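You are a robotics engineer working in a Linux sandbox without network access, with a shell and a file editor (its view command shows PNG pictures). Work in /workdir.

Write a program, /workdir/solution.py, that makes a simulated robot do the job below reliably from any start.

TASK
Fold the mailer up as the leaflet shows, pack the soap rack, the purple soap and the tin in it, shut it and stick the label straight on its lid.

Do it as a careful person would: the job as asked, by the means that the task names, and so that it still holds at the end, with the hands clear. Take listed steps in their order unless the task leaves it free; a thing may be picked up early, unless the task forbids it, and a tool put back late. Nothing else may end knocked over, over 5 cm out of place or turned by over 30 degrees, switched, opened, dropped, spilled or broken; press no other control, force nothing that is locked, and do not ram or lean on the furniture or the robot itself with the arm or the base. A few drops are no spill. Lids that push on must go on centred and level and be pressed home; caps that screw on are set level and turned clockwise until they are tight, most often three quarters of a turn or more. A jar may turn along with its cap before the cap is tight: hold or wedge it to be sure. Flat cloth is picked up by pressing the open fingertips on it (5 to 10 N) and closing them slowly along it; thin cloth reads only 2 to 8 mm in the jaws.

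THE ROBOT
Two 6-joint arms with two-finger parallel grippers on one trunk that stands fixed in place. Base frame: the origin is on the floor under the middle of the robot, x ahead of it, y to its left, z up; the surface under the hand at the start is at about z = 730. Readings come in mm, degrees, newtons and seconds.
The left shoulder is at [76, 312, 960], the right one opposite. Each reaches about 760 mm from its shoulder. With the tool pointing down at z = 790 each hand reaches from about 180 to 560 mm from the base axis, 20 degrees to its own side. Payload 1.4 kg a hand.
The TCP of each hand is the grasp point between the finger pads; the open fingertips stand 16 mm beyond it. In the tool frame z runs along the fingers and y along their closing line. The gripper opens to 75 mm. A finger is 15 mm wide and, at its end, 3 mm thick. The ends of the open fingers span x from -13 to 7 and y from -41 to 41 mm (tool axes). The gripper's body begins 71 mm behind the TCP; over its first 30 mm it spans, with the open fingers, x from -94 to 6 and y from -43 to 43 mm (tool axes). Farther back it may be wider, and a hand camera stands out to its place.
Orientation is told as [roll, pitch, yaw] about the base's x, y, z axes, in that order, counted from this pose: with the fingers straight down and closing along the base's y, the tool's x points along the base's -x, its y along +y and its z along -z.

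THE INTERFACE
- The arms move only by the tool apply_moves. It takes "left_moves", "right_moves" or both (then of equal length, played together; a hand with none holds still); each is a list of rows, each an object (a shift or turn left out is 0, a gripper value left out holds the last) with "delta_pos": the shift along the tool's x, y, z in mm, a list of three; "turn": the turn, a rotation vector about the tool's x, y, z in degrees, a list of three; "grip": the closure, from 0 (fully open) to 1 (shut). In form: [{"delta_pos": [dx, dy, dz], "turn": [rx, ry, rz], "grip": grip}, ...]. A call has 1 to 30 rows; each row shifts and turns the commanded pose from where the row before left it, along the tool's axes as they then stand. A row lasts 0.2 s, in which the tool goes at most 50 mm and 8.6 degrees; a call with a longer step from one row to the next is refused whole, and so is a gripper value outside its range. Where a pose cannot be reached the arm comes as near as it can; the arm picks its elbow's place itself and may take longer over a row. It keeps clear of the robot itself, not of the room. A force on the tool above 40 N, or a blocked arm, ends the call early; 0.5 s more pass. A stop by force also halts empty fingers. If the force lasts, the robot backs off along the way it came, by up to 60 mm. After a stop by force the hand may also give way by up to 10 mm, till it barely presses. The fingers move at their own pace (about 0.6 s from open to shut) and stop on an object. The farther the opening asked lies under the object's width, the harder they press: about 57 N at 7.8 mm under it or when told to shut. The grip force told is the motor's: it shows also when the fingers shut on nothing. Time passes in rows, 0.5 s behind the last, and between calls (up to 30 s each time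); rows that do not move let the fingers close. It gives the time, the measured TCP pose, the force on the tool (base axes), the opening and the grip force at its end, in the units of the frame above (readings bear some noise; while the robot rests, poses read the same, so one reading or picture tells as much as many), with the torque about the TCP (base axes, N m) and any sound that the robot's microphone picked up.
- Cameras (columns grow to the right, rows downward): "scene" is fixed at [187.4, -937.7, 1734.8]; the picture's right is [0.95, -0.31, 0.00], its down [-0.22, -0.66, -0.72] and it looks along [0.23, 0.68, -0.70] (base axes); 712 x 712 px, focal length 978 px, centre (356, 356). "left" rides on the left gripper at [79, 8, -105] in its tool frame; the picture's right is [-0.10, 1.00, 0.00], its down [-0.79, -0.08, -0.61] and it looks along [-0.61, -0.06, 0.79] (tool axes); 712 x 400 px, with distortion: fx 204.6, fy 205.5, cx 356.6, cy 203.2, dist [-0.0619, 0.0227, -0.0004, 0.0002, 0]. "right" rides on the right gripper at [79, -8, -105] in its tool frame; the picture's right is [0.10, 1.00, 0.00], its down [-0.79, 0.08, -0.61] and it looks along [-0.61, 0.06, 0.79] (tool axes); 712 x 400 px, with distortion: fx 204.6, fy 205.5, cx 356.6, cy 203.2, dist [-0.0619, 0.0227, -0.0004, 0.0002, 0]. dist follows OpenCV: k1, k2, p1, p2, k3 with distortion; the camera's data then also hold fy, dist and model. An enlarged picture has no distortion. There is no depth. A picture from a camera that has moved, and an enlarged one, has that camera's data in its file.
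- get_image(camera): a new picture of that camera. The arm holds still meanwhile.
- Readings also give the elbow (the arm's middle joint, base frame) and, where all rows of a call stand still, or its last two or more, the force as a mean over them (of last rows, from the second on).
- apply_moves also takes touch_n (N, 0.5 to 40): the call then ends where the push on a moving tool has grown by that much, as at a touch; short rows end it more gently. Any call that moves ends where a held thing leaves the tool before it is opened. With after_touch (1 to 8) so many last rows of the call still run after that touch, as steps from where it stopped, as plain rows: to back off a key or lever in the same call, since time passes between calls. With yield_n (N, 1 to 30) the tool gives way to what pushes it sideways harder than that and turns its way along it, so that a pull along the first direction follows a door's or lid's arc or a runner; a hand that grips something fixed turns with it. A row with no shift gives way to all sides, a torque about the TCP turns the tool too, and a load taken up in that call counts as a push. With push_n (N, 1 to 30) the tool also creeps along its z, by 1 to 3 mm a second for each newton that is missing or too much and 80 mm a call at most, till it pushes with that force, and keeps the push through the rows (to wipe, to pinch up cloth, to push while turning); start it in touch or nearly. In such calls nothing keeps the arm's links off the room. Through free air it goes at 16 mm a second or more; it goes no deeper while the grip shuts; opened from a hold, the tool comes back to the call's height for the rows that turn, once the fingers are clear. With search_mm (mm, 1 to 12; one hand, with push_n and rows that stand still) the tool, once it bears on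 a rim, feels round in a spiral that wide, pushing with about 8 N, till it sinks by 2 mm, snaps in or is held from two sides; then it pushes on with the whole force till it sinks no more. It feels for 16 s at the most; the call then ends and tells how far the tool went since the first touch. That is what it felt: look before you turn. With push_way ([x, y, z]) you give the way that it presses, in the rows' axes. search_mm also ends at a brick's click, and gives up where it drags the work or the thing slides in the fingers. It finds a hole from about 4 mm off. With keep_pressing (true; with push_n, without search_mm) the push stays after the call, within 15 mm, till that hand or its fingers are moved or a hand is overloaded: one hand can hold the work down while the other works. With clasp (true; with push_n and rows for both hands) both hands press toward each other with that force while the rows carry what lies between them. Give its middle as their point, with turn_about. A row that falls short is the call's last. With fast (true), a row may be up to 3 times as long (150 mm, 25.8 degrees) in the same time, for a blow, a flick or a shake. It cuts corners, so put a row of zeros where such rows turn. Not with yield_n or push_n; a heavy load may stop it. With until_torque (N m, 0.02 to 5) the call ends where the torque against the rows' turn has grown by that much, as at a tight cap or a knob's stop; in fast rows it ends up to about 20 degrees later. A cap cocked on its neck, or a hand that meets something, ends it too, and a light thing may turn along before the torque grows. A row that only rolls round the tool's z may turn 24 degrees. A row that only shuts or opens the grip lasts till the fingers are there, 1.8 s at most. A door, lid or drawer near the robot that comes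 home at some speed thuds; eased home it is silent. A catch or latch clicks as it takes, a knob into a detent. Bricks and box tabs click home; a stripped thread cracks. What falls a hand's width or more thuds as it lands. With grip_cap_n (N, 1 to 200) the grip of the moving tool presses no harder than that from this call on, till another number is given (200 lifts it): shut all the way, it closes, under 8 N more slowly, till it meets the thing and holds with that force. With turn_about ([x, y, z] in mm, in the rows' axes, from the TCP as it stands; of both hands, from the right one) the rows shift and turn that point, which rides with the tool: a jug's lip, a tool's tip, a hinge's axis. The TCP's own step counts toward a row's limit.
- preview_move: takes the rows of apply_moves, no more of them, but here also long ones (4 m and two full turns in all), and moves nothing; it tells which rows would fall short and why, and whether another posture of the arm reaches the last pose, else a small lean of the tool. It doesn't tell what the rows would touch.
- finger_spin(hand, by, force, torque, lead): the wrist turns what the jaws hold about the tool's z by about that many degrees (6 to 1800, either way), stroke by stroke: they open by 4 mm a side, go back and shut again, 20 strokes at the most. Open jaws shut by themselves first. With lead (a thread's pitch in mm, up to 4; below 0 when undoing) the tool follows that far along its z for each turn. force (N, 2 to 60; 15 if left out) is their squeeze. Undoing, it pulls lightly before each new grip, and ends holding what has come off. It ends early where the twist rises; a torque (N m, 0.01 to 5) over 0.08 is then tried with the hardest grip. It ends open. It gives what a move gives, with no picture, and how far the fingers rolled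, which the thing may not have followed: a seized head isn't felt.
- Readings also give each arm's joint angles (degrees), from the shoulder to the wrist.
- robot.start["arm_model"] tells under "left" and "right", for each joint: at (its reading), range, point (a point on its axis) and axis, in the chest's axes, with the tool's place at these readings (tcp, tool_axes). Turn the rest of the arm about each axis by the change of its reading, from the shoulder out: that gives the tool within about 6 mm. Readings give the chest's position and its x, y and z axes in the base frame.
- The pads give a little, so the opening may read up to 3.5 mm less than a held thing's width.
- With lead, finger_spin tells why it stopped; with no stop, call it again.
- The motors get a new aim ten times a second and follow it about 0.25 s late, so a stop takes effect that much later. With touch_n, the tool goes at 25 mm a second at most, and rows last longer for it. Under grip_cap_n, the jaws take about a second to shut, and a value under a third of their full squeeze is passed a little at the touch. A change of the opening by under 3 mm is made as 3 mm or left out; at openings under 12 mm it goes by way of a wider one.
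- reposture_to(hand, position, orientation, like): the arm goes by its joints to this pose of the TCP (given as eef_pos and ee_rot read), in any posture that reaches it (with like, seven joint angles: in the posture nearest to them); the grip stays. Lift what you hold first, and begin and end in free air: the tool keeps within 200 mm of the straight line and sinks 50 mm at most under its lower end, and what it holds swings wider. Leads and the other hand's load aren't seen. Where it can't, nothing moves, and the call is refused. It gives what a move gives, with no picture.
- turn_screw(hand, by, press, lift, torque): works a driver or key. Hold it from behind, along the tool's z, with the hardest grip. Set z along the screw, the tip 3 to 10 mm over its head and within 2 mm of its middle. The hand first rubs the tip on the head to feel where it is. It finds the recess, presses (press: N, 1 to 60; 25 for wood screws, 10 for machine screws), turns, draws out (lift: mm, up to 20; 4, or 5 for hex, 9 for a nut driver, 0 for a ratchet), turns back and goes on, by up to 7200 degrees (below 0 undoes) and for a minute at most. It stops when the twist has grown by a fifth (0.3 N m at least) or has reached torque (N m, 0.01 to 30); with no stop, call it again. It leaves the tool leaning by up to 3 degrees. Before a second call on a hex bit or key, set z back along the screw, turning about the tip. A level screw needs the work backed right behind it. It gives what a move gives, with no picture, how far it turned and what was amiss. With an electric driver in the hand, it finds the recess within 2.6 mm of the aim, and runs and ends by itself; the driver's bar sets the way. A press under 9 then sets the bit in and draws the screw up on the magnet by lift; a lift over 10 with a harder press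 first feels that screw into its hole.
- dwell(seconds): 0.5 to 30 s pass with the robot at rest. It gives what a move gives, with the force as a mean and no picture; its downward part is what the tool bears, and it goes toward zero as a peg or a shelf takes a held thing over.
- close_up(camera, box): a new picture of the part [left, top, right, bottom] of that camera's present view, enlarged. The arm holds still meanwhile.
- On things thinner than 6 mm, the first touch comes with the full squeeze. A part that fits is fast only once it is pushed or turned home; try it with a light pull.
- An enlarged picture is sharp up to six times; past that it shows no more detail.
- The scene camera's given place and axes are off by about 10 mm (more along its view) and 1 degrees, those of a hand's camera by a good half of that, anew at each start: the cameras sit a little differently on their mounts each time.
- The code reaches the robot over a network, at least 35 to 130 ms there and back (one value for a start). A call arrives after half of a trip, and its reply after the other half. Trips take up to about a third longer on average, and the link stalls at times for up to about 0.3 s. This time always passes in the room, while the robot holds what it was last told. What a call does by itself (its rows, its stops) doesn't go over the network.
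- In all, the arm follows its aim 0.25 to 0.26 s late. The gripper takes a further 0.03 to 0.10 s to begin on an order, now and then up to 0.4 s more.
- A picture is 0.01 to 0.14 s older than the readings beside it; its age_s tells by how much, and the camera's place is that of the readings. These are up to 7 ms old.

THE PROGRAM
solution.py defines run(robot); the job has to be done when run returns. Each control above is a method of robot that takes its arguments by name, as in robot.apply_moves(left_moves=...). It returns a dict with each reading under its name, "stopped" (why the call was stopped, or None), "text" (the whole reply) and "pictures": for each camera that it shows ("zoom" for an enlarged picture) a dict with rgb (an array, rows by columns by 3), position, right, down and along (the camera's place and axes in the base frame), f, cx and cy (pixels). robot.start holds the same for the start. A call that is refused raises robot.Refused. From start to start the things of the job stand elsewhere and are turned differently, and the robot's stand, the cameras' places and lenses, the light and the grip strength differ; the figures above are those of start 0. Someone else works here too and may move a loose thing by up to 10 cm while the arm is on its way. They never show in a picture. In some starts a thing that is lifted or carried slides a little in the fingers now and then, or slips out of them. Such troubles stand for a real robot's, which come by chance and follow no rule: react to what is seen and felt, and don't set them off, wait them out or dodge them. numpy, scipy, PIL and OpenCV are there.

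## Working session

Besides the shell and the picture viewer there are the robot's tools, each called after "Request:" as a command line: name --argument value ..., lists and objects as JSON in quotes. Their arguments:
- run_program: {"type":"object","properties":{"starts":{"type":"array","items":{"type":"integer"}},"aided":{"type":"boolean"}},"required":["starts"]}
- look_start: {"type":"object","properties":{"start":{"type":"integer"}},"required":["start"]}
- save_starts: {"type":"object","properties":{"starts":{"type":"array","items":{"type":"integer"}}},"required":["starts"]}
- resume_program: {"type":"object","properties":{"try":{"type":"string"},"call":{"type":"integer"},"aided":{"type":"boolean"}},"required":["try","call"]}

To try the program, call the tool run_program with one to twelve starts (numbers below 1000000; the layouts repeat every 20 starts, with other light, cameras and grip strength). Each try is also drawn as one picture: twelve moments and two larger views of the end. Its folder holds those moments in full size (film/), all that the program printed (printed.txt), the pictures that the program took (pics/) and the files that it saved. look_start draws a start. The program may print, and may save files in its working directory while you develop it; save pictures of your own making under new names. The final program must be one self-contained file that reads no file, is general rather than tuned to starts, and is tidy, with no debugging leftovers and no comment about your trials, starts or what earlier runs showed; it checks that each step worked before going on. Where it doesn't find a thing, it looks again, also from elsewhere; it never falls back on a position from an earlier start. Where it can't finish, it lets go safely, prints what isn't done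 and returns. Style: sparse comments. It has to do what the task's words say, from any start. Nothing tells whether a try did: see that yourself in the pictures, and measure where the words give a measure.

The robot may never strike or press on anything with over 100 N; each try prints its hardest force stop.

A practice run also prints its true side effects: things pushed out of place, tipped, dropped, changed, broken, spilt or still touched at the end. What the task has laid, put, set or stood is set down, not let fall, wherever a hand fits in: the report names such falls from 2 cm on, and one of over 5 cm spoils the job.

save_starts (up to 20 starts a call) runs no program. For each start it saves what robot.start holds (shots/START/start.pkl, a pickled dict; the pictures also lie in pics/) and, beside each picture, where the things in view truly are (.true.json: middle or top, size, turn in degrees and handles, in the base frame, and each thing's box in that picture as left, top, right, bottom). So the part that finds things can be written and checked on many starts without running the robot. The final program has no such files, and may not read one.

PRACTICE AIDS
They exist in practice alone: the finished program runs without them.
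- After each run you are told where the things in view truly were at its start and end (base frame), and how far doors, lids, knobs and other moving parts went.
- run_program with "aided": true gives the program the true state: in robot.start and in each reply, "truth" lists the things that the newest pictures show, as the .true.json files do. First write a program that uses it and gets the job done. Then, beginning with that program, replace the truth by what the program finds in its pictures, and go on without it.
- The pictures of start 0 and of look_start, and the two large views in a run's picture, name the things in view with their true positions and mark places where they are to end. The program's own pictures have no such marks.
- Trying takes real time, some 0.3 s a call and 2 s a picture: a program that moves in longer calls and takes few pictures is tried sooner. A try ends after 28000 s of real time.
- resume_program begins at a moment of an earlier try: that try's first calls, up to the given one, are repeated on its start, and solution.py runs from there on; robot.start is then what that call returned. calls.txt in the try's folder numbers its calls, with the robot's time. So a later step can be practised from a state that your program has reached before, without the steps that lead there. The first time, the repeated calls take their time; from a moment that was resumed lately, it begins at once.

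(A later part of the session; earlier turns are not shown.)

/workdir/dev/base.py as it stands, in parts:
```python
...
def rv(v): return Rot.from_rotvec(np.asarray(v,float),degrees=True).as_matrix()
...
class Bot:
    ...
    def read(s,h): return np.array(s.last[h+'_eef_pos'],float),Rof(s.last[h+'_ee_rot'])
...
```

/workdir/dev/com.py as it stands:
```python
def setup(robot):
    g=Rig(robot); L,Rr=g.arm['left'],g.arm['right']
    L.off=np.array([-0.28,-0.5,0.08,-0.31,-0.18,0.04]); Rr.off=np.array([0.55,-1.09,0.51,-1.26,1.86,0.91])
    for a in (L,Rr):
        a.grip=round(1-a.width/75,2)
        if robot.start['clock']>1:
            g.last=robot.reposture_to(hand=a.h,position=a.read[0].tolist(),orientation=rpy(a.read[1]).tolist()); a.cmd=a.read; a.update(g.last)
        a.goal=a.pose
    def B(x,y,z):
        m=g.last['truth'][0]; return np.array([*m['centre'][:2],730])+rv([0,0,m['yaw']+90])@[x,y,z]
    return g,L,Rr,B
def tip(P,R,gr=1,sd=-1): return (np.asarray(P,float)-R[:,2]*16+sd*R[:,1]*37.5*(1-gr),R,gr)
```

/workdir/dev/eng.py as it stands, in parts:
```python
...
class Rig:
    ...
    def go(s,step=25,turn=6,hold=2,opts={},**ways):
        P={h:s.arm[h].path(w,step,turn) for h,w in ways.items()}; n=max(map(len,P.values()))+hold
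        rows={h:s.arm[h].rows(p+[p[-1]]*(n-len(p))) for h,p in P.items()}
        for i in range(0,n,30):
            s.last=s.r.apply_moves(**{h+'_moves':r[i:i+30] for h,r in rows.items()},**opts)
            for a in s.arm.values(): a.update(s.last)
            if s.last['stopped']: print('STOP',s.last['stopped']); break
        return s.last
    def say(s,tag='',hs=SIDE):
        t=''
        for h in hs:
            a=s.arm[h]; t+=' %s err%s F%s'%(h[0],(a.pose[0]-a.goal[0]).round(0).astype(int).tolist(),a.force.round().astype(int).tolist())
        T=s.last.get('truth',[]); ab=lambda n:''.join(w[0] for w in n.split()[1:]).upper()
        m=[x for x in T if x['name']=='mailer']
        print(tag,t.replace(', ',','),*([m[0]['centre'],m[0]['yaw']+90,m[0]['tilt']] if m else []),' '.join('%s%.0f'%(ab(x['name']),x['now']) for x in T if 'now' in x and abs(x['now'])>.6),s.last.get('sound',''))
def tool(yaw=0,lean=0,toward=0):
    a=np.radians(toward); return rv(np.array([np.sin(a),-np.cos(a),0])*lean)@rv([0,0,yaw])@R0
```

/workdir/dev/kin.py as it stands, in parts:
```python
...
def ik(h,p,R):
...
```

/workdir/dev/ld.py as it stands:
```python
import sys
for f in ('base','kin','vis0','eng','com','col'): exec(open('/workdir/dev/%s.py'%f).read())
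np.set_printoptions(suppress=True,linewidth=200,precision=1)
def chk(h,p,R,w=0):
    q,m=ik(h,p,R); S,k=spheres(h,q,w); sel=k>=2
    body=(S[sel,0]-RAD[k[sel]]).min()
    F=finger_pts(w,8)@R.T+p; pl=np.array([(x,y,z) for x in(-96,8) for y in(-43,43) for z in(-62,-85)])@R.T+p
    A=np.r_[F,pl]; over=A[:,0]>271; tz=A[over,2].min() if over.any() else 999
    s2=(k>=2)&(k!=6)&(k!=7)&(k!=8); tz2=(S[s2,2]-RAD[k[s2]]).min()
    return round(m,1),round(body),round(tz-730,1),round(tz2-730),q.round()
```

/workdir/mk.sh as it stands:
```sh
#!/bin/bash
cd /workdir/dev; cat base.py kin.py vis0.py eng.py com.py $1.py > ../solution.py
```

Request:
resume_program --try "009_start1" --call 4 --aided true

```text
start 1: the program ran to its end; ended at 96 s after 22 calls; force stops 0; side effects: sp box is still touched; picture: runs/011_start1/film.png
truly, at the start (base frame, mm): mailer middle [452.0, -55.0, 731.0], turned -89.0 degrees; soap rack middle [564.0, 272.0, 750.0], turned -83.0 degrees; mailer inside top [456.0, -55.0, 733.0], turned -89.0 degrees; purple soap middle [397.0, 243.0, 750.0], turned -76.0 degrees; tin middle [480.0, 258.0, 750.0], turned -90.0 degrees; label middle [453.0, -390.0, 806.0], turned -90.0 degrees; mailer right front ear middle [375.0, -157.0, 731.0], turned to -0.0 degrees (shut 90.0, open 0.0); mailer front wall middle [372.0, -57.0, 731.0], turned to -0.0 degrees (shut 90.0, open 0.0); mailer right outer wall middle [454.0, -173.0, 731.0], turned to -0.0 degrees (shut 90.0, open 0.0); mailer right wall top middle [455.0, -211.0, 731.0], turned to -0.0 degrees (shut 90.0, open 0.0); mailer left front ear middle [371.0, 43.0, 731.0], turned to -0.0 degrees (shut 90.0, open 0.0); mailer right inner wall middle [456.0, -248.0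, 731.0], turned to -0.0 degrees (shut 90.0, open 0.0); mailer right back ear middle [532.0, -154.0, 731.0], turned to 0.0 degrees (shut 90.0, open 0.0); mailer back wall middle [532.0, -54.0, 731.0], turned to -0.0 degrees (shut 90.0, open 0.0); mailer left outer wall middle [449.0, 63.0, 731.0], turned to -0.0 degrees (shut 90.0, open 0.0); mailer left wall top middle [449.0, 100.0, 731.0], turned to 0.0 degrees (shut 90.0, open 0.0)
truly, at the end (base frame, mm): mailer middle [354.0, -30.0, 731.0], turned -117.0 degrees; soap rack middle [570.0, 277.0, 750.0], turned -85.0 degrees; mailer inside top [357.0, -32.0, 733.0], turned -117.0 degrees; purple soap middle [402.0, 252.0, 750.0], turned -77.0 degrees; tin middle [486.0, 265.0, 750.0], turned -91.0 degrees; label middle [453.0, -390.0, 806.0], turned -90.0 degrees; mailer right front ear middle [244.0, -74.0, 750.0], turned to 63.0 degrees (shut 90.0, open 0.0); mailer front wall middle [282.0, 6.0, 732.0], turned to 0.6 degrees (shut 90.0, open 0.0); mailer left outer wall middle [407.0, 76.0, 732.0], turned to 0.0 degrees (shut 90.0, open 0.0); mailer back wall middle [425.0, -66.0, 731.0], turned to -0.0 degrees (shut 90.0, open 0.0); mailer left front ear middle [328.0, 94.0, 732.0], turned to 0.2 degrees (shut 90.0, open 0.0); mailer left back ear middle [468.0, 24.0, 732.0], turned to 0.1 degrees (shut 90.0, open 0.0); mailer right outer wall middle [301.0, -135.0, 731.0], turned to -0.0 degrees (shut 90.0, open 0.0); mailer left wall top middle [423.0, 109.0, 732.0], turned to -0.0 degrees (shut 90.0, open 0.0); mailer right wall top middle [284.0, -169.0, 731.0], turned to -0.0 degrees (shut 90.0, open 0.0); mailer left inner wall middle [440.0, 142.0, 732.0], turned to 0.0 degrees (shut 90.0, open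 0.0)
truly, parts that move: mailer right front ear turns from 90 (shut) to 0 (open) degrees: -0 at the start, -10.2 to 96.3 on the way, 63 at the end; mailer front wall turns from 90 (shut) to 0 (open) degrees: -0 at the start, -0 to 0.7 on the way, 0.6 at the end; mailer right outer wall turns from 90 (shut) to 0 (open) degrees: -0 at the start, -0 to -0 on the way, -0 at the end; mailer right wall top turns from 90 (shut) to 0 (open) degrees: -0 at the start, -0 to -0 on the way, -0 at the end; mailer left front ear turns from 90 (shut) to 0 (open) degrees: -0 at the start, -0 to 0.2 on the way, 0.2 at the end; mailer right inner wall turns from 90 (shut) to 0 (open) degrees: -0 at the start, -0 to -0 on the way, 0 at the end; mailer right back ear turns from 90 (shut) to 0 (open) degrees: 0 at the start, 0 to 0.1 on the way, 0.1 at the end; mailer back wall turns from 90 (shut) to 0 (open) degrees: -0 at the start, -0 to -0 on the way, -0 at the end
a  l err[-2,1,-1] F[-2,1,3] r err[-2,0,-1] F[4,-2,-3] [337.0, -54.0, 732.0] -1.0 0  
pin  l err[0,-6,12] F[-4,4,8] r err[1,1,0] F[-2,-1,2] [338.0, -60.0, 731.0] -1.0 0  
(-170, 718)  r err[-14,-4,-1] F[1,-5,-5] [335.0, -58.0, 732.0] -4.0 0  
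(-150, 718)  r err[-24,-9,-1] F[0,-5,-3] [334.0, -52.0, 731.0] -10.0 0  
(-125, 718)  r err[-32,-20,-5] F[-3,-8,1] [334.0, -47.0, 731.0] -14.0 0 RFE-9 
(-110, 722)  r err[-36,-26,-10] F[-4,-9,-4] [333.0, -43.0, 731.0] -16.0 0 RFE-10 
(-110, 735)  r err[-36,-25,-11] F[0,-8,-4] [334.0, -42.0, 731.0] -16.0 0 RFE5 
(-110, 750)  r err[-34,-20,-9] F[-4,-5,-2] [334.0, -42.0, 731.0] -16.0 0 RFE30 FW1 
-70  r err[-2,-1,1] F[-1,-2,-2] [355.0, -27.0, 731.0] -27.0 0 RFE96 
-47  r err[0,0,1] F[-5,-2,2] [355.0, -27.0, 731.0] -27.0 0 RFE63 
-100  r err[0,-1,-1] F[4,1,-3] [354.0, -28.0, 731.0] -27.0 0 RFE63 
-25  r err[3,0,1] F[-6,0,2] [354.0, -28.0, 731.0] -27.0 0 RFE63 
-100  r err[-1,-1,-1] F[4,1,-3] [354.0, -28.0, 731.0] -27.0 0 RFE63 
-5  r err[3,0,1] F[-5,0,2] [354.0, -29.0, 731.0] -27.0 0 RFE63 
-100  r err[-1,-1,-2] F[4,0,-4] [354.0, -29.0, 731.0] -27.0 0 RFE63 
t3  [354.0, -29.0, 731.0] -27.0 0 RFE63 
t10  [354.0, -29.0, 731.0] -27.0 0 RFE63 
t30  [354.0, -30.0, 731.0] -27.0 0 RFE63
```

View /workdir/runs/011_start1/film.png

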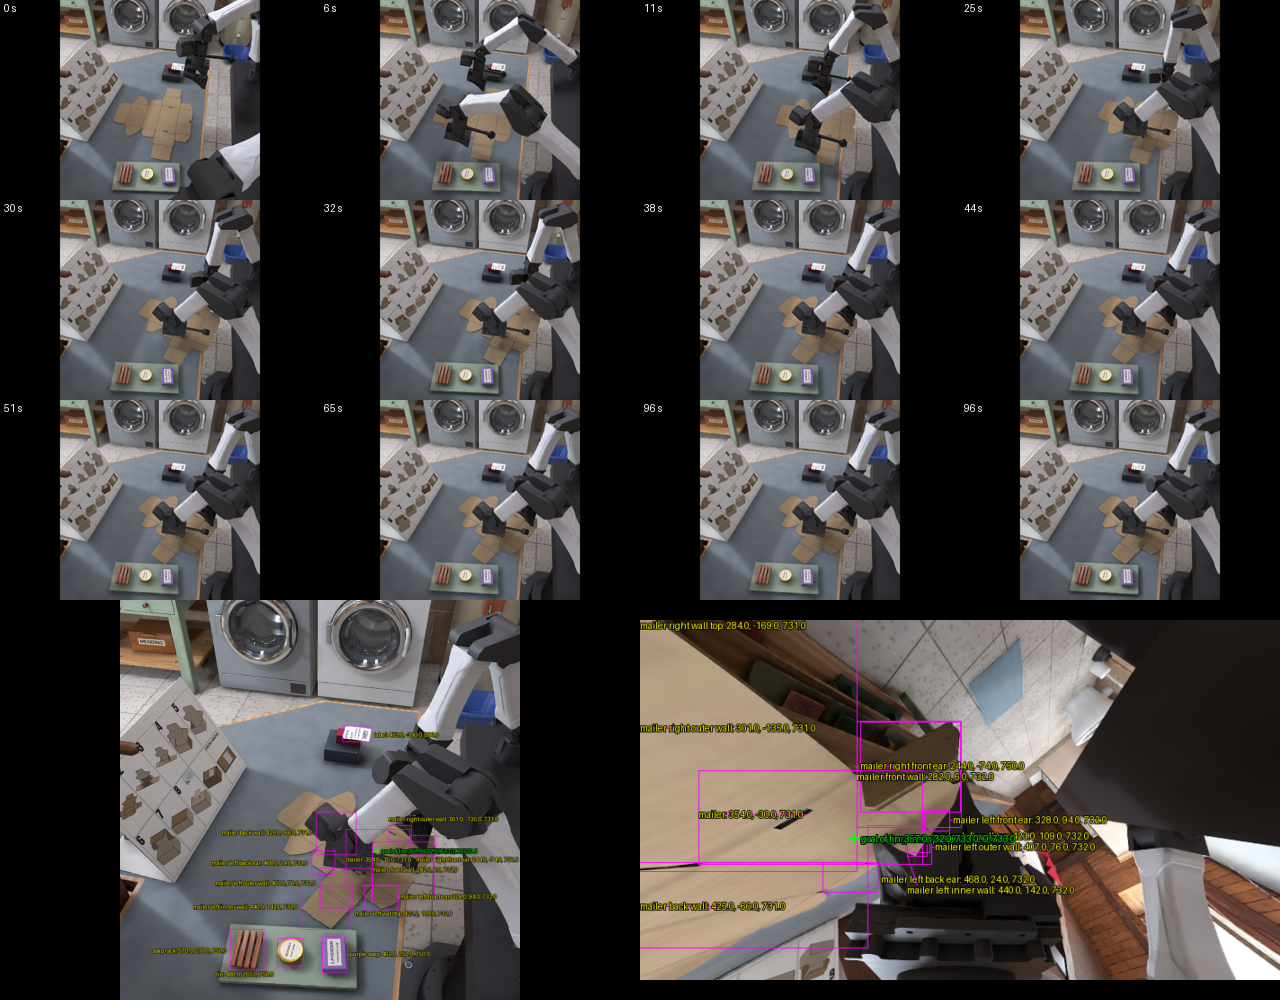

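```bash
cd /workdir && cat runs/008_start1/printed.txt | cut -c1-200 | head -40; ls runs/011_start1 runs/011_start1/film
```

```text
every row is in reach
pin  l err[2,-3,20] F[-8,7,12] [453.0, -58.0, 731.0] 1.0 0  
right hand would fall short: row 1 (row 1: the arm would meet the other arm; short by 72.0 mm and 1.0 degrees; no clear posture reaches the last pose from here; it does with the tool turned by [11.0, 
every row is in reach
down  r err[0,0,1] F[-1,1,5] [454.0, -59.0, 731.0] 1.0 0  
in  r err[-8,-1,1] F[-6,-2,4] [455.0, -60.0, 731.0] 1.0 0  
5  r err[-4,0,0] F[-1,-1,-4] [457.0, -61.0, 731.0] 2.0 0  
12  r err[-1,2,0] F[-1,1,-3] [457.0, -61.0, 731.0] 2.0 0  
25  r err[-1,2,0] F[-2,0,-3] [457.0, -61.0, 731.0] 2.0 0  
down  r err[0,-1,1] F[-1,0,6] [458.0, -61.0, 731.0] 2.0 0  
in  r err[-11,-1,1] F[-7,-3,6] [459.0, -62.0, 731.0] 3.0 0  
5  r err[-8,-2,-3] F[-1,1,-3] [462.0, -63.0, 731.0] 4.0 0  
12  r err[0,3,0] F[-1,1,-4] [462.0, -63.0, 731.0] 5.0 0  
25  r err[0,3,0] F[-1,1,-3] [463.0, -63.0, 731.0] 5.0 0  
down  r err[-1,0,1] F[0,-1,5] [463.0, -63.0, 731.0] 5.0 0  
in  r err[-2,0,1] F[-6,-3,4] [473.0, -65.0, 731.0] 10.0 0  
5  r err[-5,-2,-4] F[-3,-1,-4] [478.0, -66.0, 731.0] 14.0 0  
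12  r err[0,1,0] F[-1,0,-3] [479.0, -66.0, 731.0] 14.0 0  
25  r err[2,2,0] F[-2,0,-3] [479.0, -66.0, 731.0] 14.0 0  
under  r err[3,2,2] F[-6,0,2] [479.0, -66.0, 731.0] 14.0 0  
-70  r err[6,3,3] F[1,1,-4] [479.0, -66.0, 731.0] 14.0 0  
-100  r err[1,0,-2] F[5,1,-2] [479.0, -66.0, 731.0] 14.0 0  
-47  r err[3,1,1] F[-7,-1,2] [479.0, -66.0, 731.0] 14.0 0  
-100  r err[2,0,-2] F[5,1,-2] [479.0, -66.0, 731.0] 14.0 0  
-25  r err[2,1,1] F[-7,-1,2] [479.0, -66.0, 731.0] 14.0 0  
-100  r err[2,0,0] F[6,0,-2] [479.0, -66.0, 731.0] 14.0 0  
-5  r err[2,1,2] F[-7,-2,0] [479.0, -66.0, 731.0] 14.0 0  
-100  r err[1,1,0] F[6,2,-2] [479.0, -66.0, 731.0] 14.0 0  
t3  [479.0, -66.0, 731.0] 14.0 0  
t10  [479.0, -66.0, 731.0] 14.0 0  
t30  [479.0, -67.0, 731.0] 14.0 0  
runs/011_start1:
calls.txt
film
film.png
pics
printed.txt
solution.py

runs/011_start1/film:
00_0s.png
01_6s.png
02_11s.png
03_25s.png
04_30s.png
05_32s.png
06_38s.png
07_44s.png
08_51s.png
09_65s.png
10_96s.png
11_96s.png
```

```bash
cd /workdir
sed -i 's/return round(m,1),round(body),round(tz-730,1),round(tz2-730),q.round()/return round(float(m),1),round(body),round(float(tz-730),1),round(tz2-730),q.round()/' dev/ld.py
cat > dev/t.py <<'E'
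exec(open('/workdir/dev/ld.py').read())
for lean in (50,60,70,80):
  for toward in (80,90,100):
    for yaw in (-90,-70):
        R=tool(yaw+toward-90,lean,toward); p=tip([240,-110,712],R)[0]
        c=chk('right',p,R)
        print(lean,toward,yaw,c)
E
python3 dev/t.py
```

```text
50 80 -90 (-0.6, 149, 38.3, -7, array([  9.,  63., 162., -66.,  44., 119.]))
50 80 -70 (15.7, 165, -33.5, -5, array([  8.,  59., 159., -58.,  43.,  97.]))
50 90 -90 (17.2, 195, -41.4, -7, array([  7.,  55., 154., -37.,  41., 101.]))
50 90 -70 (24.0, 188, -39.8, -5, array([  7.,  53., 151., -32.,  41.,  81.]))
50 100 -90 (30.5, 209, -44.2, -7, array([  7.,  52., 144., -13.,  40.,  85.]))
50 100 -70 (33.5, 198, -44.0, -5, array([  7.,  52., 142., -10.,  40.,  66.]))
60 80 -90 (-0.1, 144, 27.9, -28, array([  5.,  74., 157., -76.,  33., 118.]))
60 80 -70 (19.5, 161, -52.0, -26, array([  4.,  70., 155., -68.,  33.,  97.]))
60 90 -90 (21.5, 196, -62.1, -28, array([  3.,  64., 149., -39.,  30.,  96.]))
60 90 -70 (28.1, 188, -59.1, -26, array([  3.,  62., 147., -34.,  30.,  77.]))
60 100 -90 (28.6, 210, -64.0, -28, array([  4.,  61., 139.,  -8.,  31.,  77.]))
60 100 -70 (28.5, 202, -63.8, -26, array([  4.,  60., 136.,  -6.,  30.,  59.]))
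70 80 -90 (-5.1, 136, 269.0, -50, array([  3.,  86., 151., -88.,  23., 123.]))
70 80 -70 (7.4, 153, -69.4, -47, array([  2.,  81., 150., -81.,  23., 101.]))
70 90 -90 (18.0, 196, -81.5, -50, array([  1.,  72., 144., -39.,  20.,  93.]))
70 90 -70 (18.0, 188, -77.1, -47, array([  1.,  70., 142., -36.,  20.,  74.]))
70 100 -90 (19.6, 211, -82.5, -57, array([  2.,  69., 131.,   1.,  22.,  67.]))
70 100 -70 (19.3, 206, -82.2, -53, array([  3.,  68., 128.,   3.,  21.,  49.]))
80 80 -90 (-24.7, 117, 269.0, -71, array([   2.,  100.,  142., -113.,   16.,  141.]))
80 80 -70 (-17.7, 134, -87.9, -69, array([   1.,   96.,  142., -106.,   15.,  119.]))
80 90 -90 (8.0, 196, -99.0, -71, array([  1.,  81., 138., -44.,  10.,  95.]))
80 90 -70 (8.0, 188, -93.3, -69, array([  1.,  79., 136., -41.,  10.,  76.]))
80 100 -90 (11.1, 212, -99.0, -111, array([  2.,  79., 119.,  22.,  13.,  49.]))
80 100 -70 (10.6, 210, -98.7, -106, array([  2.,  78., 117.,  22.,  13.,  32.]))
```

```bash
cd /workdir && cat >> dev/com.py <<'E'
def drag(g,B,x):
    T=tool(0,8,0); a,b=B(62,185,0),B(62,-185,0)
    g.go(left=[tip(a+[0,0,80],T),tip(a+[0,0,15],T)],right=[tip(b+[0,0,80],T),tip(b+[0,0,15],T)])
    g.go(step=4,left=[tip(a,T)],right=[tip(b,T)])
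    a[0]=b[0]=x+45
    g.go(step=10,left=[tip(a,T)],right=[tip(b,T)]); g.say('drag')
    g.go(left=[tip(a+[5,0,50],T)],right=[tip(b+[5,0,50],T)])
def ang(g,n): return ([x['now'] for x in g.last['truth'] if x['name']=='mailer '+n]+[np.nan])[0]
E
cat > dev/e9.py <<'E'
def run(robot):
    g,L,Rr,B=setup(robot)
    drag(g,B,298)
    TL=tool(0,35,-90); P=B(25,45,0); TR=tool(-90,72,90)
    g.go(left=[tip(P+[0,20,60],TL)],right=[tip([280,-260,850],tool(-70,40,90)),tip([222,-220,830],TR),tip([222,-205,712],TR)]); g.say('a')
    g.go(step=8,right=[tip([222,-125,712],TR)]); g.say('in',['right'])
    for z in (730,740,750,712):
        g.go(step=4,right=[tip([222,-125,z],TR)]); g.say(z,['right'])
    robot.get_image(camera='scene')
    P=B(10,30,0)
    g.go(step=8,left=[tip(P+[0,0,10],TL),tip(P+[0,0,-10],TL)]); g.say('pin')
    for x,z in ((222,745),(222,715),(225,760),(222,715),(235,772),(222,715)):
        g.go(step=4,right=[tip([x,-120,z],TR)]); g.say((x,z),['right'])
    robot.get_image(camera='scene')
E
./mk.sh e9
```

```text
(no output)
```

Request:
run_program --starts '[1]' --aided true

```text
start 1: the program ran to its end; ended at 54 s after 19 calls; force stops 0; side effects: sp box is still touched; picture: runs/012_start1/film.png
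truly, at the start (base frame, mm): mailer middle [452.0, -55.0, 731.0], turned -89.0 degrees; soap rack middle [564.0, 272.0, 750.0], turned -83.0 degrees; mailer inside top [456.0, -55.0, 733.0], turned -89.0 degrees; purple soap middle [397.0, 243.0, 750.0], turned -76.0 degrees; tin middle [480.0, 258.0, 750.0], turned -90.0 degrees; label middle [453.0, -390.0, 806.0], turned -90.0 degrees; mailer right front ear middle [375.0, -157.0, 731.0], turned to -0.0 degrees (shut 90.0, open 0.0); mailer front wall middle [372.0, -57.0, 731.0], turned to -0.0 degrees (shut 90.0, open 0.0); mailer right outer wall middle [454.0, -173.0, 731.0], turned to -0.0 degrees (shut 90.0, open 0.0); mailer right wall top middle [455.0, -211.0, 731.0], turned to -0.0 degrees (shut 90.0, open 0.0); mailer left front ear middle [371.0, 43.0, 731.0], turned to -0.0 degrees (shut 90.0, open 0.0); mailer right inner wall middle [456.0, -248.0, 731.0], turned to -0.0 degrees (shut 90.0, open 0.0); mailer right back ear middle [532.0, -154.0, 731.0], turned to 0.0 degrees (shut 90.0, open 0.0); mailer back wall middle [532.0, -54.0, 731.0], turned to -0.0 degrees (shut 90.0, open 0.0); mailer left outer wall middle [449.0, 63.0, 731.0], turned to -0.0 degrees (shut 90.0, open 0.0); mailer left wall top middle [449.0, 100.0, 731.0], turned to 0.0 degrees (shut 90.0, open 0.0)
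truly, at the end (base frame, mm): mailer middle [300.0, -59.0, 731.0], turned -90.0 degrees; soap rack middle [564.0, 272.0, 750.0], turned -83.0 degrees; mailer inside top [304.0, -59.0, 733.0], turned -90.0 degrees; purple soap middle [397.0, 243.0, 750.0], turned -76.0 degrees; tin middle [480.0, 258.0, 750.0], turned -90.0 degrees; label middle [453.0, -390.0, 806.0], turned -90.0 degrees; mailer back wall middle [380.0, -59.0, 732.0], turned to 0.0 degrees (shut 90.0, open 0.0); mailer left back ear middle [379.0, 41.0, 732.0], turned to 0.0 degrees (shut 90.0, open 0.0); mailer left outer wall middle [300.0, 59.0, 732.0], turned to 0.0 degrees (shut 90.0, open 0.0); mailer right front ear middle [222.0, -159.0, 731.0], turned to 0.0 degrees (shut 90.0, open 0.0); mailer front wall middle [221.0, -59.0, 731.0], turned to -0.0 degrees (shut 90.0, open 0.0); mailer right outer wall middle [300.0, -177.0, 732.0], turned to 0.0 degrees (shut 90.0, open 0.0); mailer left wall top middle [300.0, 97.0, 732.0], turned to -0.0 degrees (shut 90.0, open 0.0); mailer left front ear middle [222.0, 41.0, 731.0], turned to 0.0 degrees (shut 90.0, open 0.0); mailer right wall top middle [300.0, -215.0, 732.0], turned to -0.0 degrees (shut 90.0, open 0.0); mailer lid middle [459.0, -59.0, 732.0], turned to -0.0 degrees (shut 90.0, open 0.0)
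truly, parts that move: mailer right front ear turns from 90 (shut) to 0 (open) degrees: -0 at the start, -0 to -0 on the way, 0 at the end; mailer front wall turns from 90 (shut) to 0 (open) degrees: -0 at the start, -0 to -0 on the way, -0 at the end; mailer right outer wall turns from 90 (shut) to 0 (open) degrees: -0 at the start, -0 to -0 on the way, 0 at the end; mailer right wall top turns from 90 (shut) to 0 (open) degrees: -0 at the start, -0 to -0 on the way, -0 at the end; mailer left front ear turns from 90 (shut) to 0 (open) degrees: -0 at the start, -0 to -0 on the way, 0 at the end; mailer right inner wall turns from 90 (shut) to 0 (open) degrees: -0 at the start, -0 to -0 on the way, 0 at the end; mailer right back ear turns from 90 (shut) to 0 (open) degrees: 0 at the start, 0 to 0 on the way, 0 at the end; mailer back wall turns from 90 (shut) to 0 (open) degrees: -0 at the start, -0 to -0 on the way, 0 at the end
drag  l err[5,0,1] F[6,-2,-2] r err[8,-1,1] F[5,0,-2] [301.0, -55.0, 732.0] 0.0 0  
STOP stopped in row 26 (right hand): the arm was blocked (forearm on something outside); the commanded pose is now the measured one
a  l err[1,0,1] F[1,0,0] r err[6,-14,92] F[-1,-1,9] [299.0, -55.0, 732.0] 0.0 0  
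in  r err[-11,-14,95] F[0,-3,-2] [299.0, -55.0, 732.0] 0.0 0  
730  r err[-5,-15,97] F[0,-1,-5] [299.0, -55.0, 732.0] 0.0 0  
740  r err[-5,-15,97] F[0,-1,-4] [299.0, -55.0, 732.0] 0.0 0  
750  r err[-5,-15,97] F[0,-1,-4] [299.0, -55.0, 732.0] 0.0 0  
712  r err[-1,-14,93] F[0,-1,4] [299.0, -55.0, 732.0] 0.0 0  
pin  l err[12,-4,14] F[-3,4,7] r err[-1,-14,93] F[-1,-1,4] [300.0, -57.0, 731.0] 0.0 0  
(222, 745)  r err[-3,-15,94] F[0,-2,-4] [300.0, -57.0, 731.0] 0.0 0  
(222, 715)  r err[-1,-14,93] F[1,-1,3] [300.0, -58.0, 731.0] 0.0 0  
(225, 760)  r err[-5,-14,95] F[1,0,-4] [300.0, -58.0, 731.0] 0.0 0  
(222, 715)  r err[-2,-14,93] F[-1,0,4] [300.0, -58.0, 731.0] 0.0 0  
(235, 772)  r err[-7,-15,94] F[0,-2,-4] [300.0, -59.0, 731.0] 0.0 0  
(222, 715)  r err[-1,-15,92] F[0,2,3] [300.0, -59.0, 731.0] 0.0 0
```

```bash
cd /workdir && ls runs/012_start1/pics runs/012_start1/film
```

```text
runs/012_start1/film:
00_0s.png
01_6s.png
02_12s.png
03_19s.png
04_26s.png
05_30s.png
06_30s.png
07_36s.png
08_42s.png
09_50s.png
10_54s.png
11_54s.png

runs/012_start1/pics:
000_left.json
000_left.png
000_right.json
000_right.png
000_scene.json
000_scene.png
015_scene.json
015_scene.png
026_scene.json
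026_scene.png
```

View /workdir/runs/012_start1/film.png

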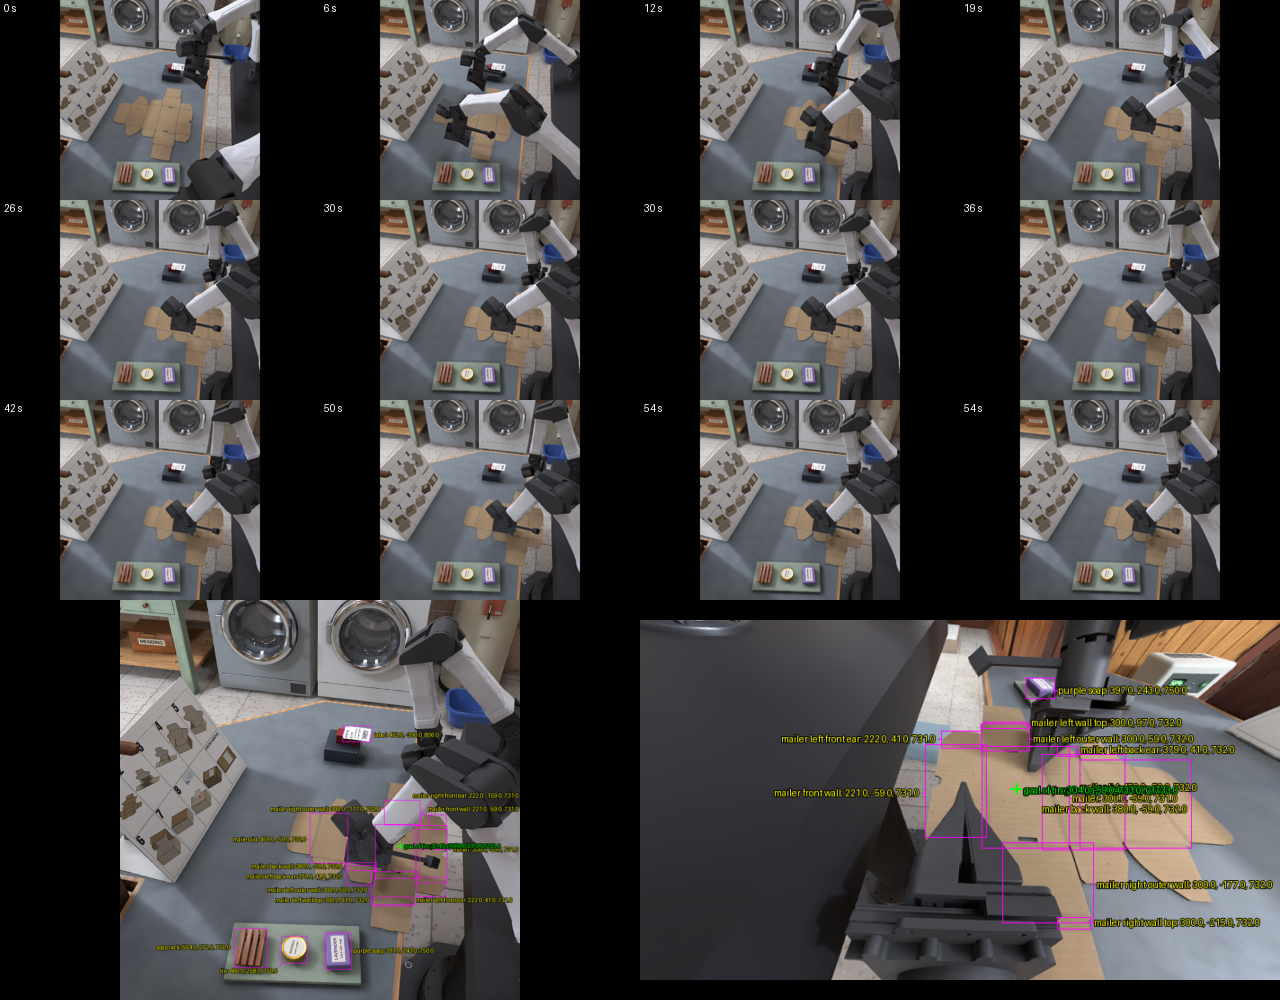

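```bash
cd /workdir && python3 - <<'E'
s=open('dev/eng.py').read()
s=s.replace("""            if s.last['stopped']: print('STOP',s.last['stopped']); break
        return s.last""","""            if s.last['stopped']:
                print('STOP',s.last['stopped'])
                for h in ways: a=s.arm[h]; a.cmd=a.read; a.goal=a.pose
                break
        return s.last""")
open('dev/eng.py','w').write(s)
E
cat > dev/e10.py <<'E'
def run(robot):
    g,L,Rr,B=setup(robot)
    TL=tool(0,30,-90); P=B(10,30,0); TR=tool(45,45,100)
    g.go(left=[tip(P+[0,0,40],TL)],right=[tip([300,-260,800],TR),tip([250,-200,760],TR)])
    g.go(step=5,left=[tip(P+[0,0,-10],TL)],right=[tip([250,-195,714],TR)]); g.say('pin')
    def E(a,r=32):
        a=np.radians(a); return B(-87,-80-r*np.cos(a)-4.5*np.sin(a),1.4+r*np.sin(a)-4.5*np.cos(a))
    def arc(F,a,b): g.go(step=5,right=[tip(F(x),TR) for x in np.linspace(a,b,int(abs(a-b)/8)+2)])
    g.go(step=5,right=[tip(E(-20,35),TR)])
    a=-20; out=[]
    for b,c in ((5,-20),(20,-20),(40,-20),(60,0),(90,30),(120,50),(150,60)):
        arc(E,a,b); x=ang(g,'right front ear'); f=ang(g,'front wall'); arc(E,b,c); a=c; out.append((x,f,ang(g,'right front ear')))
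    print(out); g.say('ear')
    robot.get_image(camera='scene')
    def W(a,r=45):
        a=np.radians(a); return B(-45.5-r*np.cos(a)-7*np.sin(a),-70,1.4+r*np.sin(a)-7*np.cos(a))
    g.go(step=8,right=[tip(W(-12)+[0,-30,30],TR),tip(W(-12)+[0,-25,0],TR),tip(W(-12),TR)]); g.say('under')
    a=-12; out=[]
    for b,c in ((5,-12),(20,-12),(40,-12),(60,0),(90,30)):
        arc(W,a,b); x=ang(g,'front wall'); g.say(b,['right']); arc(W,b,c); a=c; out.append((x,ang(g,'front wall')))
    print(out); g.say('wall')
    robot.get_image(camera='scene')
E
./mk.sh e10
```

```text
(no output)
```

Request:
resume_program --try "009_start1" --call 4 --aided true

```text
start 1: the program ran to its end; ended at 99 s after 32 calls; force stops 0; side effects: sp box is still touched; picture: runs/013_start1/film.png
truly, at the start (base frame, mm): mailer middle [452.0, -55.0, 731.0], turned -89.0 degrees; soap rack middle [564.0, 272.0, 750.0], turned -83.0 degrees; mailer inside top [456.0, -55.0, 733.0], turned -89.0 degrees; purple soap middle [397.0, 243.0, 750.0], turned -76.0 degrees; tin middle [480.0, 258.0, 750.0], turned -90.0 degrees; label middle [453.0, -390.0, 806.0], turned -90.0 degrees; mailer right front ear middle [375.0, -157.0, 731.0], turned to -0.0 degrees (shut 90.0, open 0.0); mailer front wall middle [372.0, -57.0, 731.0], turned to -0.0 degrees (shut 90.0, open 0.0); mailer right outer wall middle [454.0, -173.0, 731.0], turned to -0.0 degrees (shut 90.0, open 0.0); mailer right wall top middle [455.0, -211.0, 731.0], turned to -0.0 degrees (shut 90.0, open 0.0); mailer left front ear middle [371.0, 43.0, 731.0], turned to -0.0 degrees (shut 90.0, open 0.0); mailer right inner wall middle [456.0, -248.0, 731.0], turned to -0.0 degrees (shut 90.0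, open 0.0); mailer right back ear middle [532.0, -154.0, 731.0], turned to 0.0 degrees (shut 90.0, open 0.0); mailer back wall middle [532.0, -54.0, 731.0], turned to -0.0 degrees (shut 90.0, open 0.0); mailer left outer wall middle [449.0, 63.0, 731.0], turned to -0.0 degrees (shut 90.0, open 0.0); mailer left wall top middle [449.0, 100.0, 731.0], turned to 0.0 degrees (shut 90.0, open 0.0)
truly, at the end (base frame, mm): mailer middle [360.0, -36.0, 731.0], turned -163.0 degrees; soap rack middle [564.0, 272.0, 750.0], turned -83.0 degrees; mailer inside top [362.0, -40.0, 733.0], turned -163.0 degrees; purple soap middle [397.0, 243.0, 750.0], turned -76.0 degrees; tin middle [480.0, 258.0, 750.0], turned -90.0 degrees; label middle [453.0, -390.0, 806.0], turned -90.0 degrees; mailer right front ear middle [243.0, 10.0, 724.0], turned to -21.0 degrees (shut 90.0, open 0.0); mailer front wall middle [337.0, 40.0, 732.0], turned to 0.0 degrees (shut 90.0, open 0.0); mailer right outer wall middle [248.0, -71.0, 732.0], turned to 0.0 degrees (shut 90.0, open 0.0); mailer back wall middle [384.0, -113.0, 731.0], turned to 0.0 degrees (shut 90.0, open 0.0); mailer left outer wall middle [473.0, -2.0, 732.0], turned to 0.0 degrees (shut 90.0, open 0.0); mailer left front ear middle [433.0, 68.0, 732.0], turned to 0.6 degrees (shut 90.0, open 0.0); mailer right wall top middle [211.0, -82.0, 732.0], turned to -0.0 degrees (shut 90.0, open 0.0); mailer left back ear middle [479.0, -82.0, 732.0], turned to 0.1 degrees (shut 90.0, open 0.0); mailer left wall top middle [510.0, 9.0, 732.0], turned to -0.0 degrees (shut 90.0, open 0.0); mailer right back ear middle [288.0, -140.0, 732.0], turned to 0.0 degrees (shut 90.0, open 0.0)
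truly, parts that move: mailer right front ear turns from 90 (shut) to 0 (open) degrees: -0 at the start, -53.4 to 25 on the way, -21 at the end; mailer front wall turns from 90 (shut) to 0 (open) degrees: -0 at the start, -3.3 to 2 on the way, 0 at the end; mailer right outer wall turns from 90 (shut) to 0 (open) degrees: -0 at the start, -0.8 to -0 on the way, 0 at the end; mailer right wall top turns from 90 (shut) to 0 (open) degrees: -0 at the start, -0 to -0 on the way, -0 at the end; mailer left front ear turns from 90 (shut) to 0 (open) degrees: -0 at the start, -0 to 0.6 on the way, 0.6 at the end; mailer right inner wall turns from 90 (shut) to 0 (open) degrees: -0 at the start, -0 to -0 on the way, 0 at the end; mailer right back ear turns from 90 (shut) to 0 (open) degrees: 0 at the start, 0 to 0 on the way, 0 at the end; mailer back wall turns from 90 (shut) to 0 (open) degrees: -0 at the start, -0.3 to 1 on the way, 0 at the end
pin  l err[-1,-7,12] F[-4,4,8] r err[4,0,0] F[-4,-2,4] [338.0, -60.0, 731.0] -1.0 0  
[(7.2, 0.5, -7.3), (13.9, 2.0, -13.5), (-0.9, 0.0, -0.9), (-0.8, -0.0, -0.5), (-0.4, -0.0, -0.4), (25.0, 1.1, 8.5), (8.5, 0.5, 8.5)]
ear  l err[13,-9,13] F[0,2,6] r err[1,-6,-12] F[0,1,2] [356.0, -35.0, 731.0] -41.0 0 RFE8 
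under  l err[13,-10,13] F[0,3,5] r err[-4,4,5] F[-4,-4,11] [359.0, -38.0, 732.0] -58.0 0 RFE-43 ROW-1 
5  r err[-13,-10,-11] F[1,0,-4] [362.0, -39.0, 731.0] -63.0 0 RFE-53 
20  r err[-15,-11,-12] F[-1,2,-3] [361.0, -42.0, 731.0] -72.0 0 RFE-38 
40  r err[-20,-13,-17] F[0,3,-4] [360.0, -43.0, 731.0] -75.0 0 RFE-27 
60  r err[-18,-13,-18] F[0,3,-6] [359.0, -44.0, 732.0] -77.0 0 RFE-27 
90  r err[-1,-7,-13] F[3,3,-4] [356.0, -44.0, 731.0] -73.0 0 RFE-21 
[(-0.0, 0.2), (-0.0, -0.0), (0.0, -0.0), (0.0, 1.3), (0.0, 0.0)]
wall  l err[21,-2,12] F[4,8,3] r err[15,-7,9] F[-10,-18,20] [360.0, -36.0, 731.0] -73.0 0 RFE-21
```

```bash
cd /workdir
cat > dev/e11.py <<'E'
def run(robot):
    g,L,Rr,B=setup(robot)
    TL=tool(0,30,-90); P=B(25,0,0); TR=tool(90,22,0)
    g.go(right=[tip(B(-125,-100,120),tool(45))],left=[tip(B(0,150,150),TL)])
    g.go(left=[tip(P+[0,0,30],TL)],right=[tip(B(-124,-16,30),TR)])
    g.go(step=5,left=[tip(P+[0,0,-15],TL)],right=[tip(B(-124,-16,-1),TR)]); g.say('pin')
    O=B(0,0,0); u=B(1,0,0)-O; S=B(-124,-16,0)
    for dx,z in ((12,-1),(22,-1),(22,3),(22,6),(23,9),(24,13),(26,18),(30,26)):
        g.go(step=2,right=[tip(S+u*dx+[0,0,z],TR)]); g.say((dx,z),['right'])
        if z in(-1,9): robot.close_up(camera='right',box=[286,140,426,220])
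    robot.get_image(camera='scene')
E
./mk.sh e11
```

```text
(no output)
```

Request:
run_program --starts '[1]' --aided true

```text
start 1: the program ran to its end; ended at 24 s after 15 calls; force stops 0; side effects: sp box is still touched; picture: runs/014_start1/film.png
truly, at the start (base frame, mm): mailer middle [452.0, -55.0, 731.0], turned -89.0 degrees; soap rack middle [564.0, 272.0, 750.0], turned -83.0 degrees; mailer inside top [456.0, -55.0, 733.0], turned -89.0 degrees; purple soap middle [397.0, 243.0, 750.0], turned -76.0 degrees; tin middle [480.0, 258.0, 750.0], turned -90.0 degrees; label middle [453.0, -390.0, 806.0], turned -90.0 degrees; mailer right front ear middle [375.0, -157.0, 731.0], turned to -0.0 degrees (shut 90.0, open 0.0); mailer front wall middle [372.0, -57.0, 731.0], turned to -0.0 degrees (shut 90.0, open 0.0); mailer right outer wall middle [454.0, -173.0, 731.0], turned to -0.0 degrees (shut 90.0, open 0.0); mailer right wall top middle [455.0, -211.0, 731.0], turned to -0.0 degrees (shut 90.0, open 0.0); mailer left front ear middle [371.0, 43.0, 731.0], turned to -0.0 degrees (shut 90.0, open 0.0); mailer right inner wall middle [456.0, -248.0, 731.0], turned to -0.0 degrees (shut 90.0, open 0.0); mailer right back ear middle [532.0, -154.0, 731.0], turned to 0.0 degrees (shut 90.0, open 0.0); mailer back wall middle [532.0, -54.0, 731.0], turned to -0.0 degrees (shut 90.0, open 0.0); mailer left outer wall middle [449.0, 63.0, 731.0], turned to -0.0 degrees (shut 90.0, open 0.0); mailer left wall top middle [449.0, 100.0, 731.0], turned to 0.0 degrees (shut 90.0, open 0.0)
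truly, at the end (base frame, mm): mailer middle [456.0, -61.0, 731.0], turned -89.0 degrees; soap rack middle [564.0, 272.0, 750.0], turned -83.0 degrees; mailer inside top [460.0, -61.0, 733.0], turned -89.0 degrees; purple soap middle [397.0, 243.0, 750.0], turned -76.0 degrees; tin middle [480.0, 258.0, 750.0], turned -90.0 degrees; label middle [453.0, -390.0, 806.0], turned -90.0 degrees; mailer front wall middle [376.0, -62.0, 732.0], turned to -0.0 degrees (shut 90.0, open 0.0); mailer back wall middle [536.0, -59.0, 732.0], turned to 0.0 degrees (shut 90.0, open 0.0); mailer right front ear middle [379.0, -162.0, 732.0], turned to 0.0 degrees (shut 90.0, open 0.0); mailer left back ear middle [532.0, 40.0, 732.0], turned to 0.0 degrees (shut 90.0, open 0.0); mailer left outer wall middle [454.0, 57.0, 732.0], turned to 0.0 degrees (shut 90.0, open 0.0); mailer left front ear middle [376.0, 37.0, 732.0], turned to 0.0 degrees (shut 90.0, open 0.0); mailer right back ear middle [536.0, -159.0, 732.0], turned to 0.0 degrees (shut 90.0, open 0.0); mailer right outer wall middle [458.0, -179.0, 732.0], turned to 0.0 degrees (shut 90.0, open 0.0); mailer lid middle [614.0, -58.0, 732.0], turned to -0.0 degrees (shut 90.0, open 0.0); mailer left wall top middle [453.0, 95.0, 732.0], turned to -0.0 degrees (shut 90.0, open 0.0)
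truly, parts that move: mailer right front ear turns from 90 (shut) to 0 (open) degrees: -0 at the start, -0 to -0 on the way, 0 at the end; mailer front wall turns from 90 (shut) to 0 (open) degrees: -0 at the start, -0 to -0 on the way, -0 at the end; mailer right outer wall turns from 90 (shut) to 0 (open) degrees: -0 at the start, -0 to -0 on the way, 0 at the end; mailer right wall top turns from 90 (shut) to 0 (open) degrees: -0 at the start, -0 to -0 on the way, -0 at the end; mailer left front ear turns from 90 (shut) to 0 (open) degrees: -0 at the start, -0 to -0 on the way, 0 at the end; mailer right inner wall turns from 90 (shut) to 0 (open) degrees: -0 at the start, -0 to -0 on the way, -0 at the end; mailer right back ear turns from 90 (shut) to 0 (open) degrees: 0 at the start, 0 to 0 on the way, 0 at the end; mailer back wall turns from 90 (shut) to 0 (open) degrees: -0 at the start, -0 to -0 on the way, 0 at the end
pin  l err[3,-6,15] F[-11,7,6] r err[0,0,4] F[-1,0,6] [454.0, -59.0, 731.0] 1.0 0  
(12, -1)  r err[-11,2,3] F[-11,-3,10] [454.0, -60.0, 731.0] 1.0 0  
(22, -1)  r err[-20,2,3] F[-12,-2,11] [454.0, -60.0, 731.0] 1.0 0  
(22, 3)  r err[-1,5,4] F[-1,1,-2] [456.0, -60.0, 732.0] 1.0 0  
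(22, 6)  r err[-1,5,2] F[-1,1,-3] [456.0, -61.0, 731.0] 1.0 0  
(23, 9)  r err[0,5,0] F[0,0,-4] [456.0, -61.0, 731.0] 1.0 0  
(24, 13)  r err[-2,4,-2] F[0,0,-4] [456.0, -61.0, 731.0] 1.0 0  
(26, 18)  r err[-2,4,-2] F[-1,0,-4] [456.0, -61.0, 731.0] 1.0 0  
(30, 26)  r err[-1,4,-1] F[-1,0,-3] [456.0, -61.0, 731.0] 1.0 0
```

```bash
cd /workdir && cat > dev/e12.py <<'E'
def run(robot):
    g,L,Rr,B=setup(robot)
    TL=tool(0,10,-90); P=B(-15,20,0); TR=tool(90)
    W=B(157,-104,0)
    g.go(left=[(P+[0,0,60],TL,0)],right=[(W+[0,0,80],TR,0),(W+[0,0,30],TR,0)])
    TL=tool(0)
    g.go(step=4,left=[(P+[0,0,30],TL,0),(P+[0,0,6],TL,0)],right=[(W+[0,0,14],TR,0)]); g.say('down')
    g.go(hold=8,opts=dict(grip_cap_n=8),right=[(W+[0,0,14],TR,1)]); g.say('shut',['right']); print(Rr.width,g.last['right_gripper_force'])
    H=B(45.5,0,0)
    def at(a):
        M=rv([0,-a,0]); return (H+M@(W+[0,0,15]-H),M@TR,1)
    for a in (5,10,20,30,45,60):
        g.go(step=4,turn=2,right=[at(a)]); g.say(a,['right'])
        if a in(10,45): robot.get_image(camera='scene')
    p,R,_=at(60)
    g.go(hold=5,right=[(p,R,0)]); g.go(right=[(p-R[:,2]*40+[0,-60,0],R,0)]); g.say('rel')
    robot.get_image(camera='scene')
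E
./mk.sh e12; cat > dev/t.py <<'E'
exec(open('/workdir/dev/ld.py').read())
H=np.array([384,-54,730.]); W=np.array([496,-158,745.])
for a in (0,30,45,60):
    M=rv([0,-a,0]); print(chk('right',H+M@(W-H),M@tool(90)), gap(ik('left',np.array([324,-34,746.]),tool(0))[0],ik('right',H+M@(W-H),M@tool(90))[0],75,60))
E
python3 dev/t.py
```

```text
(37.5, 452, -0.5, 85, array([ 23.,  59.,  70.,  50.,  90., -67.])) (np.float64(18.438281657756676), np.int64(3), np.int64(5))
(54.0, 321, 54.5, 126, array([ 29.,  33., 114.,   6., 104., -64.])) (np.float64(-36.45929626397828), np.int64(3), np.int64(5))
(43.5, 255, 77.3, 131, array([ 34.,  26., 132., -17., 113., -64.])) (np.float64(-23.867490754622512), np.int64(3), np.int64(6))
(29.5, 195, 94.8, 124, array([ 40.,  26., 146., -45., 124., -67.])) (np.float64(-32.47711041613854), np.int64(3), np.int64(6))
```

```bash
cd /workdir && cat > dev/t.py <<'E'
exec(open('/workdir/dev/ld.py').read())
H=np.array([384,-54,730.]); W=np.array([496,-158,745.])
TL=tool(-90,30,-90); pl=np.array([330,6,733.])-TL[:,2]*16
print(chk('left',pl,TL,65))
for a in (0,30,45,60):
    M=rv([0,-a,0]); print(gap(ik('left',pl,TL)[0],ik('right',H+M@(W-H),M@tool(90))[0],65,60))
E
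python3 dev/t.py
python3 - <<'E'
s=open('/workdir/dev/e12.py').read()
s=s.replace("TL=tool(0,10,-90); P=B(-15,20,0);","TL=tool(-90,30,-90); P=B(-5,62,0)-TL[:,2]*16;")
s=s.replace("    TL=tool(0)\n","")
s=s.replace("left=[(P+[0,0,60],TL,0)]","left=[(P+[0,0,50],TL,.15)]").replace("left=[(P+[0,0,30],TL,0),(P+[0,0,6],TL,0)]","left=[(P+[0,0,20],TL,.15),(P+[0,0,-6],TL,.15)]")
open('/workdir/dev/e12.py','w').write(s)
E
./mk.sh e12
```

```text
(56.7, 267, -0.3, 64, array([ 42.,  35., 118.,   5.,  68., -44.]))
(np.float64(70.88285804956084), np.int64(6), np.int64(6))
(np.float64(31.19191138539375), np.int64(6), np.int64(6))
(np.float64(20.262174009974828), np.int64(6), np.int64(6))
(np.float64(22.999575715669728), np.int64(6), np.int64(6))
```

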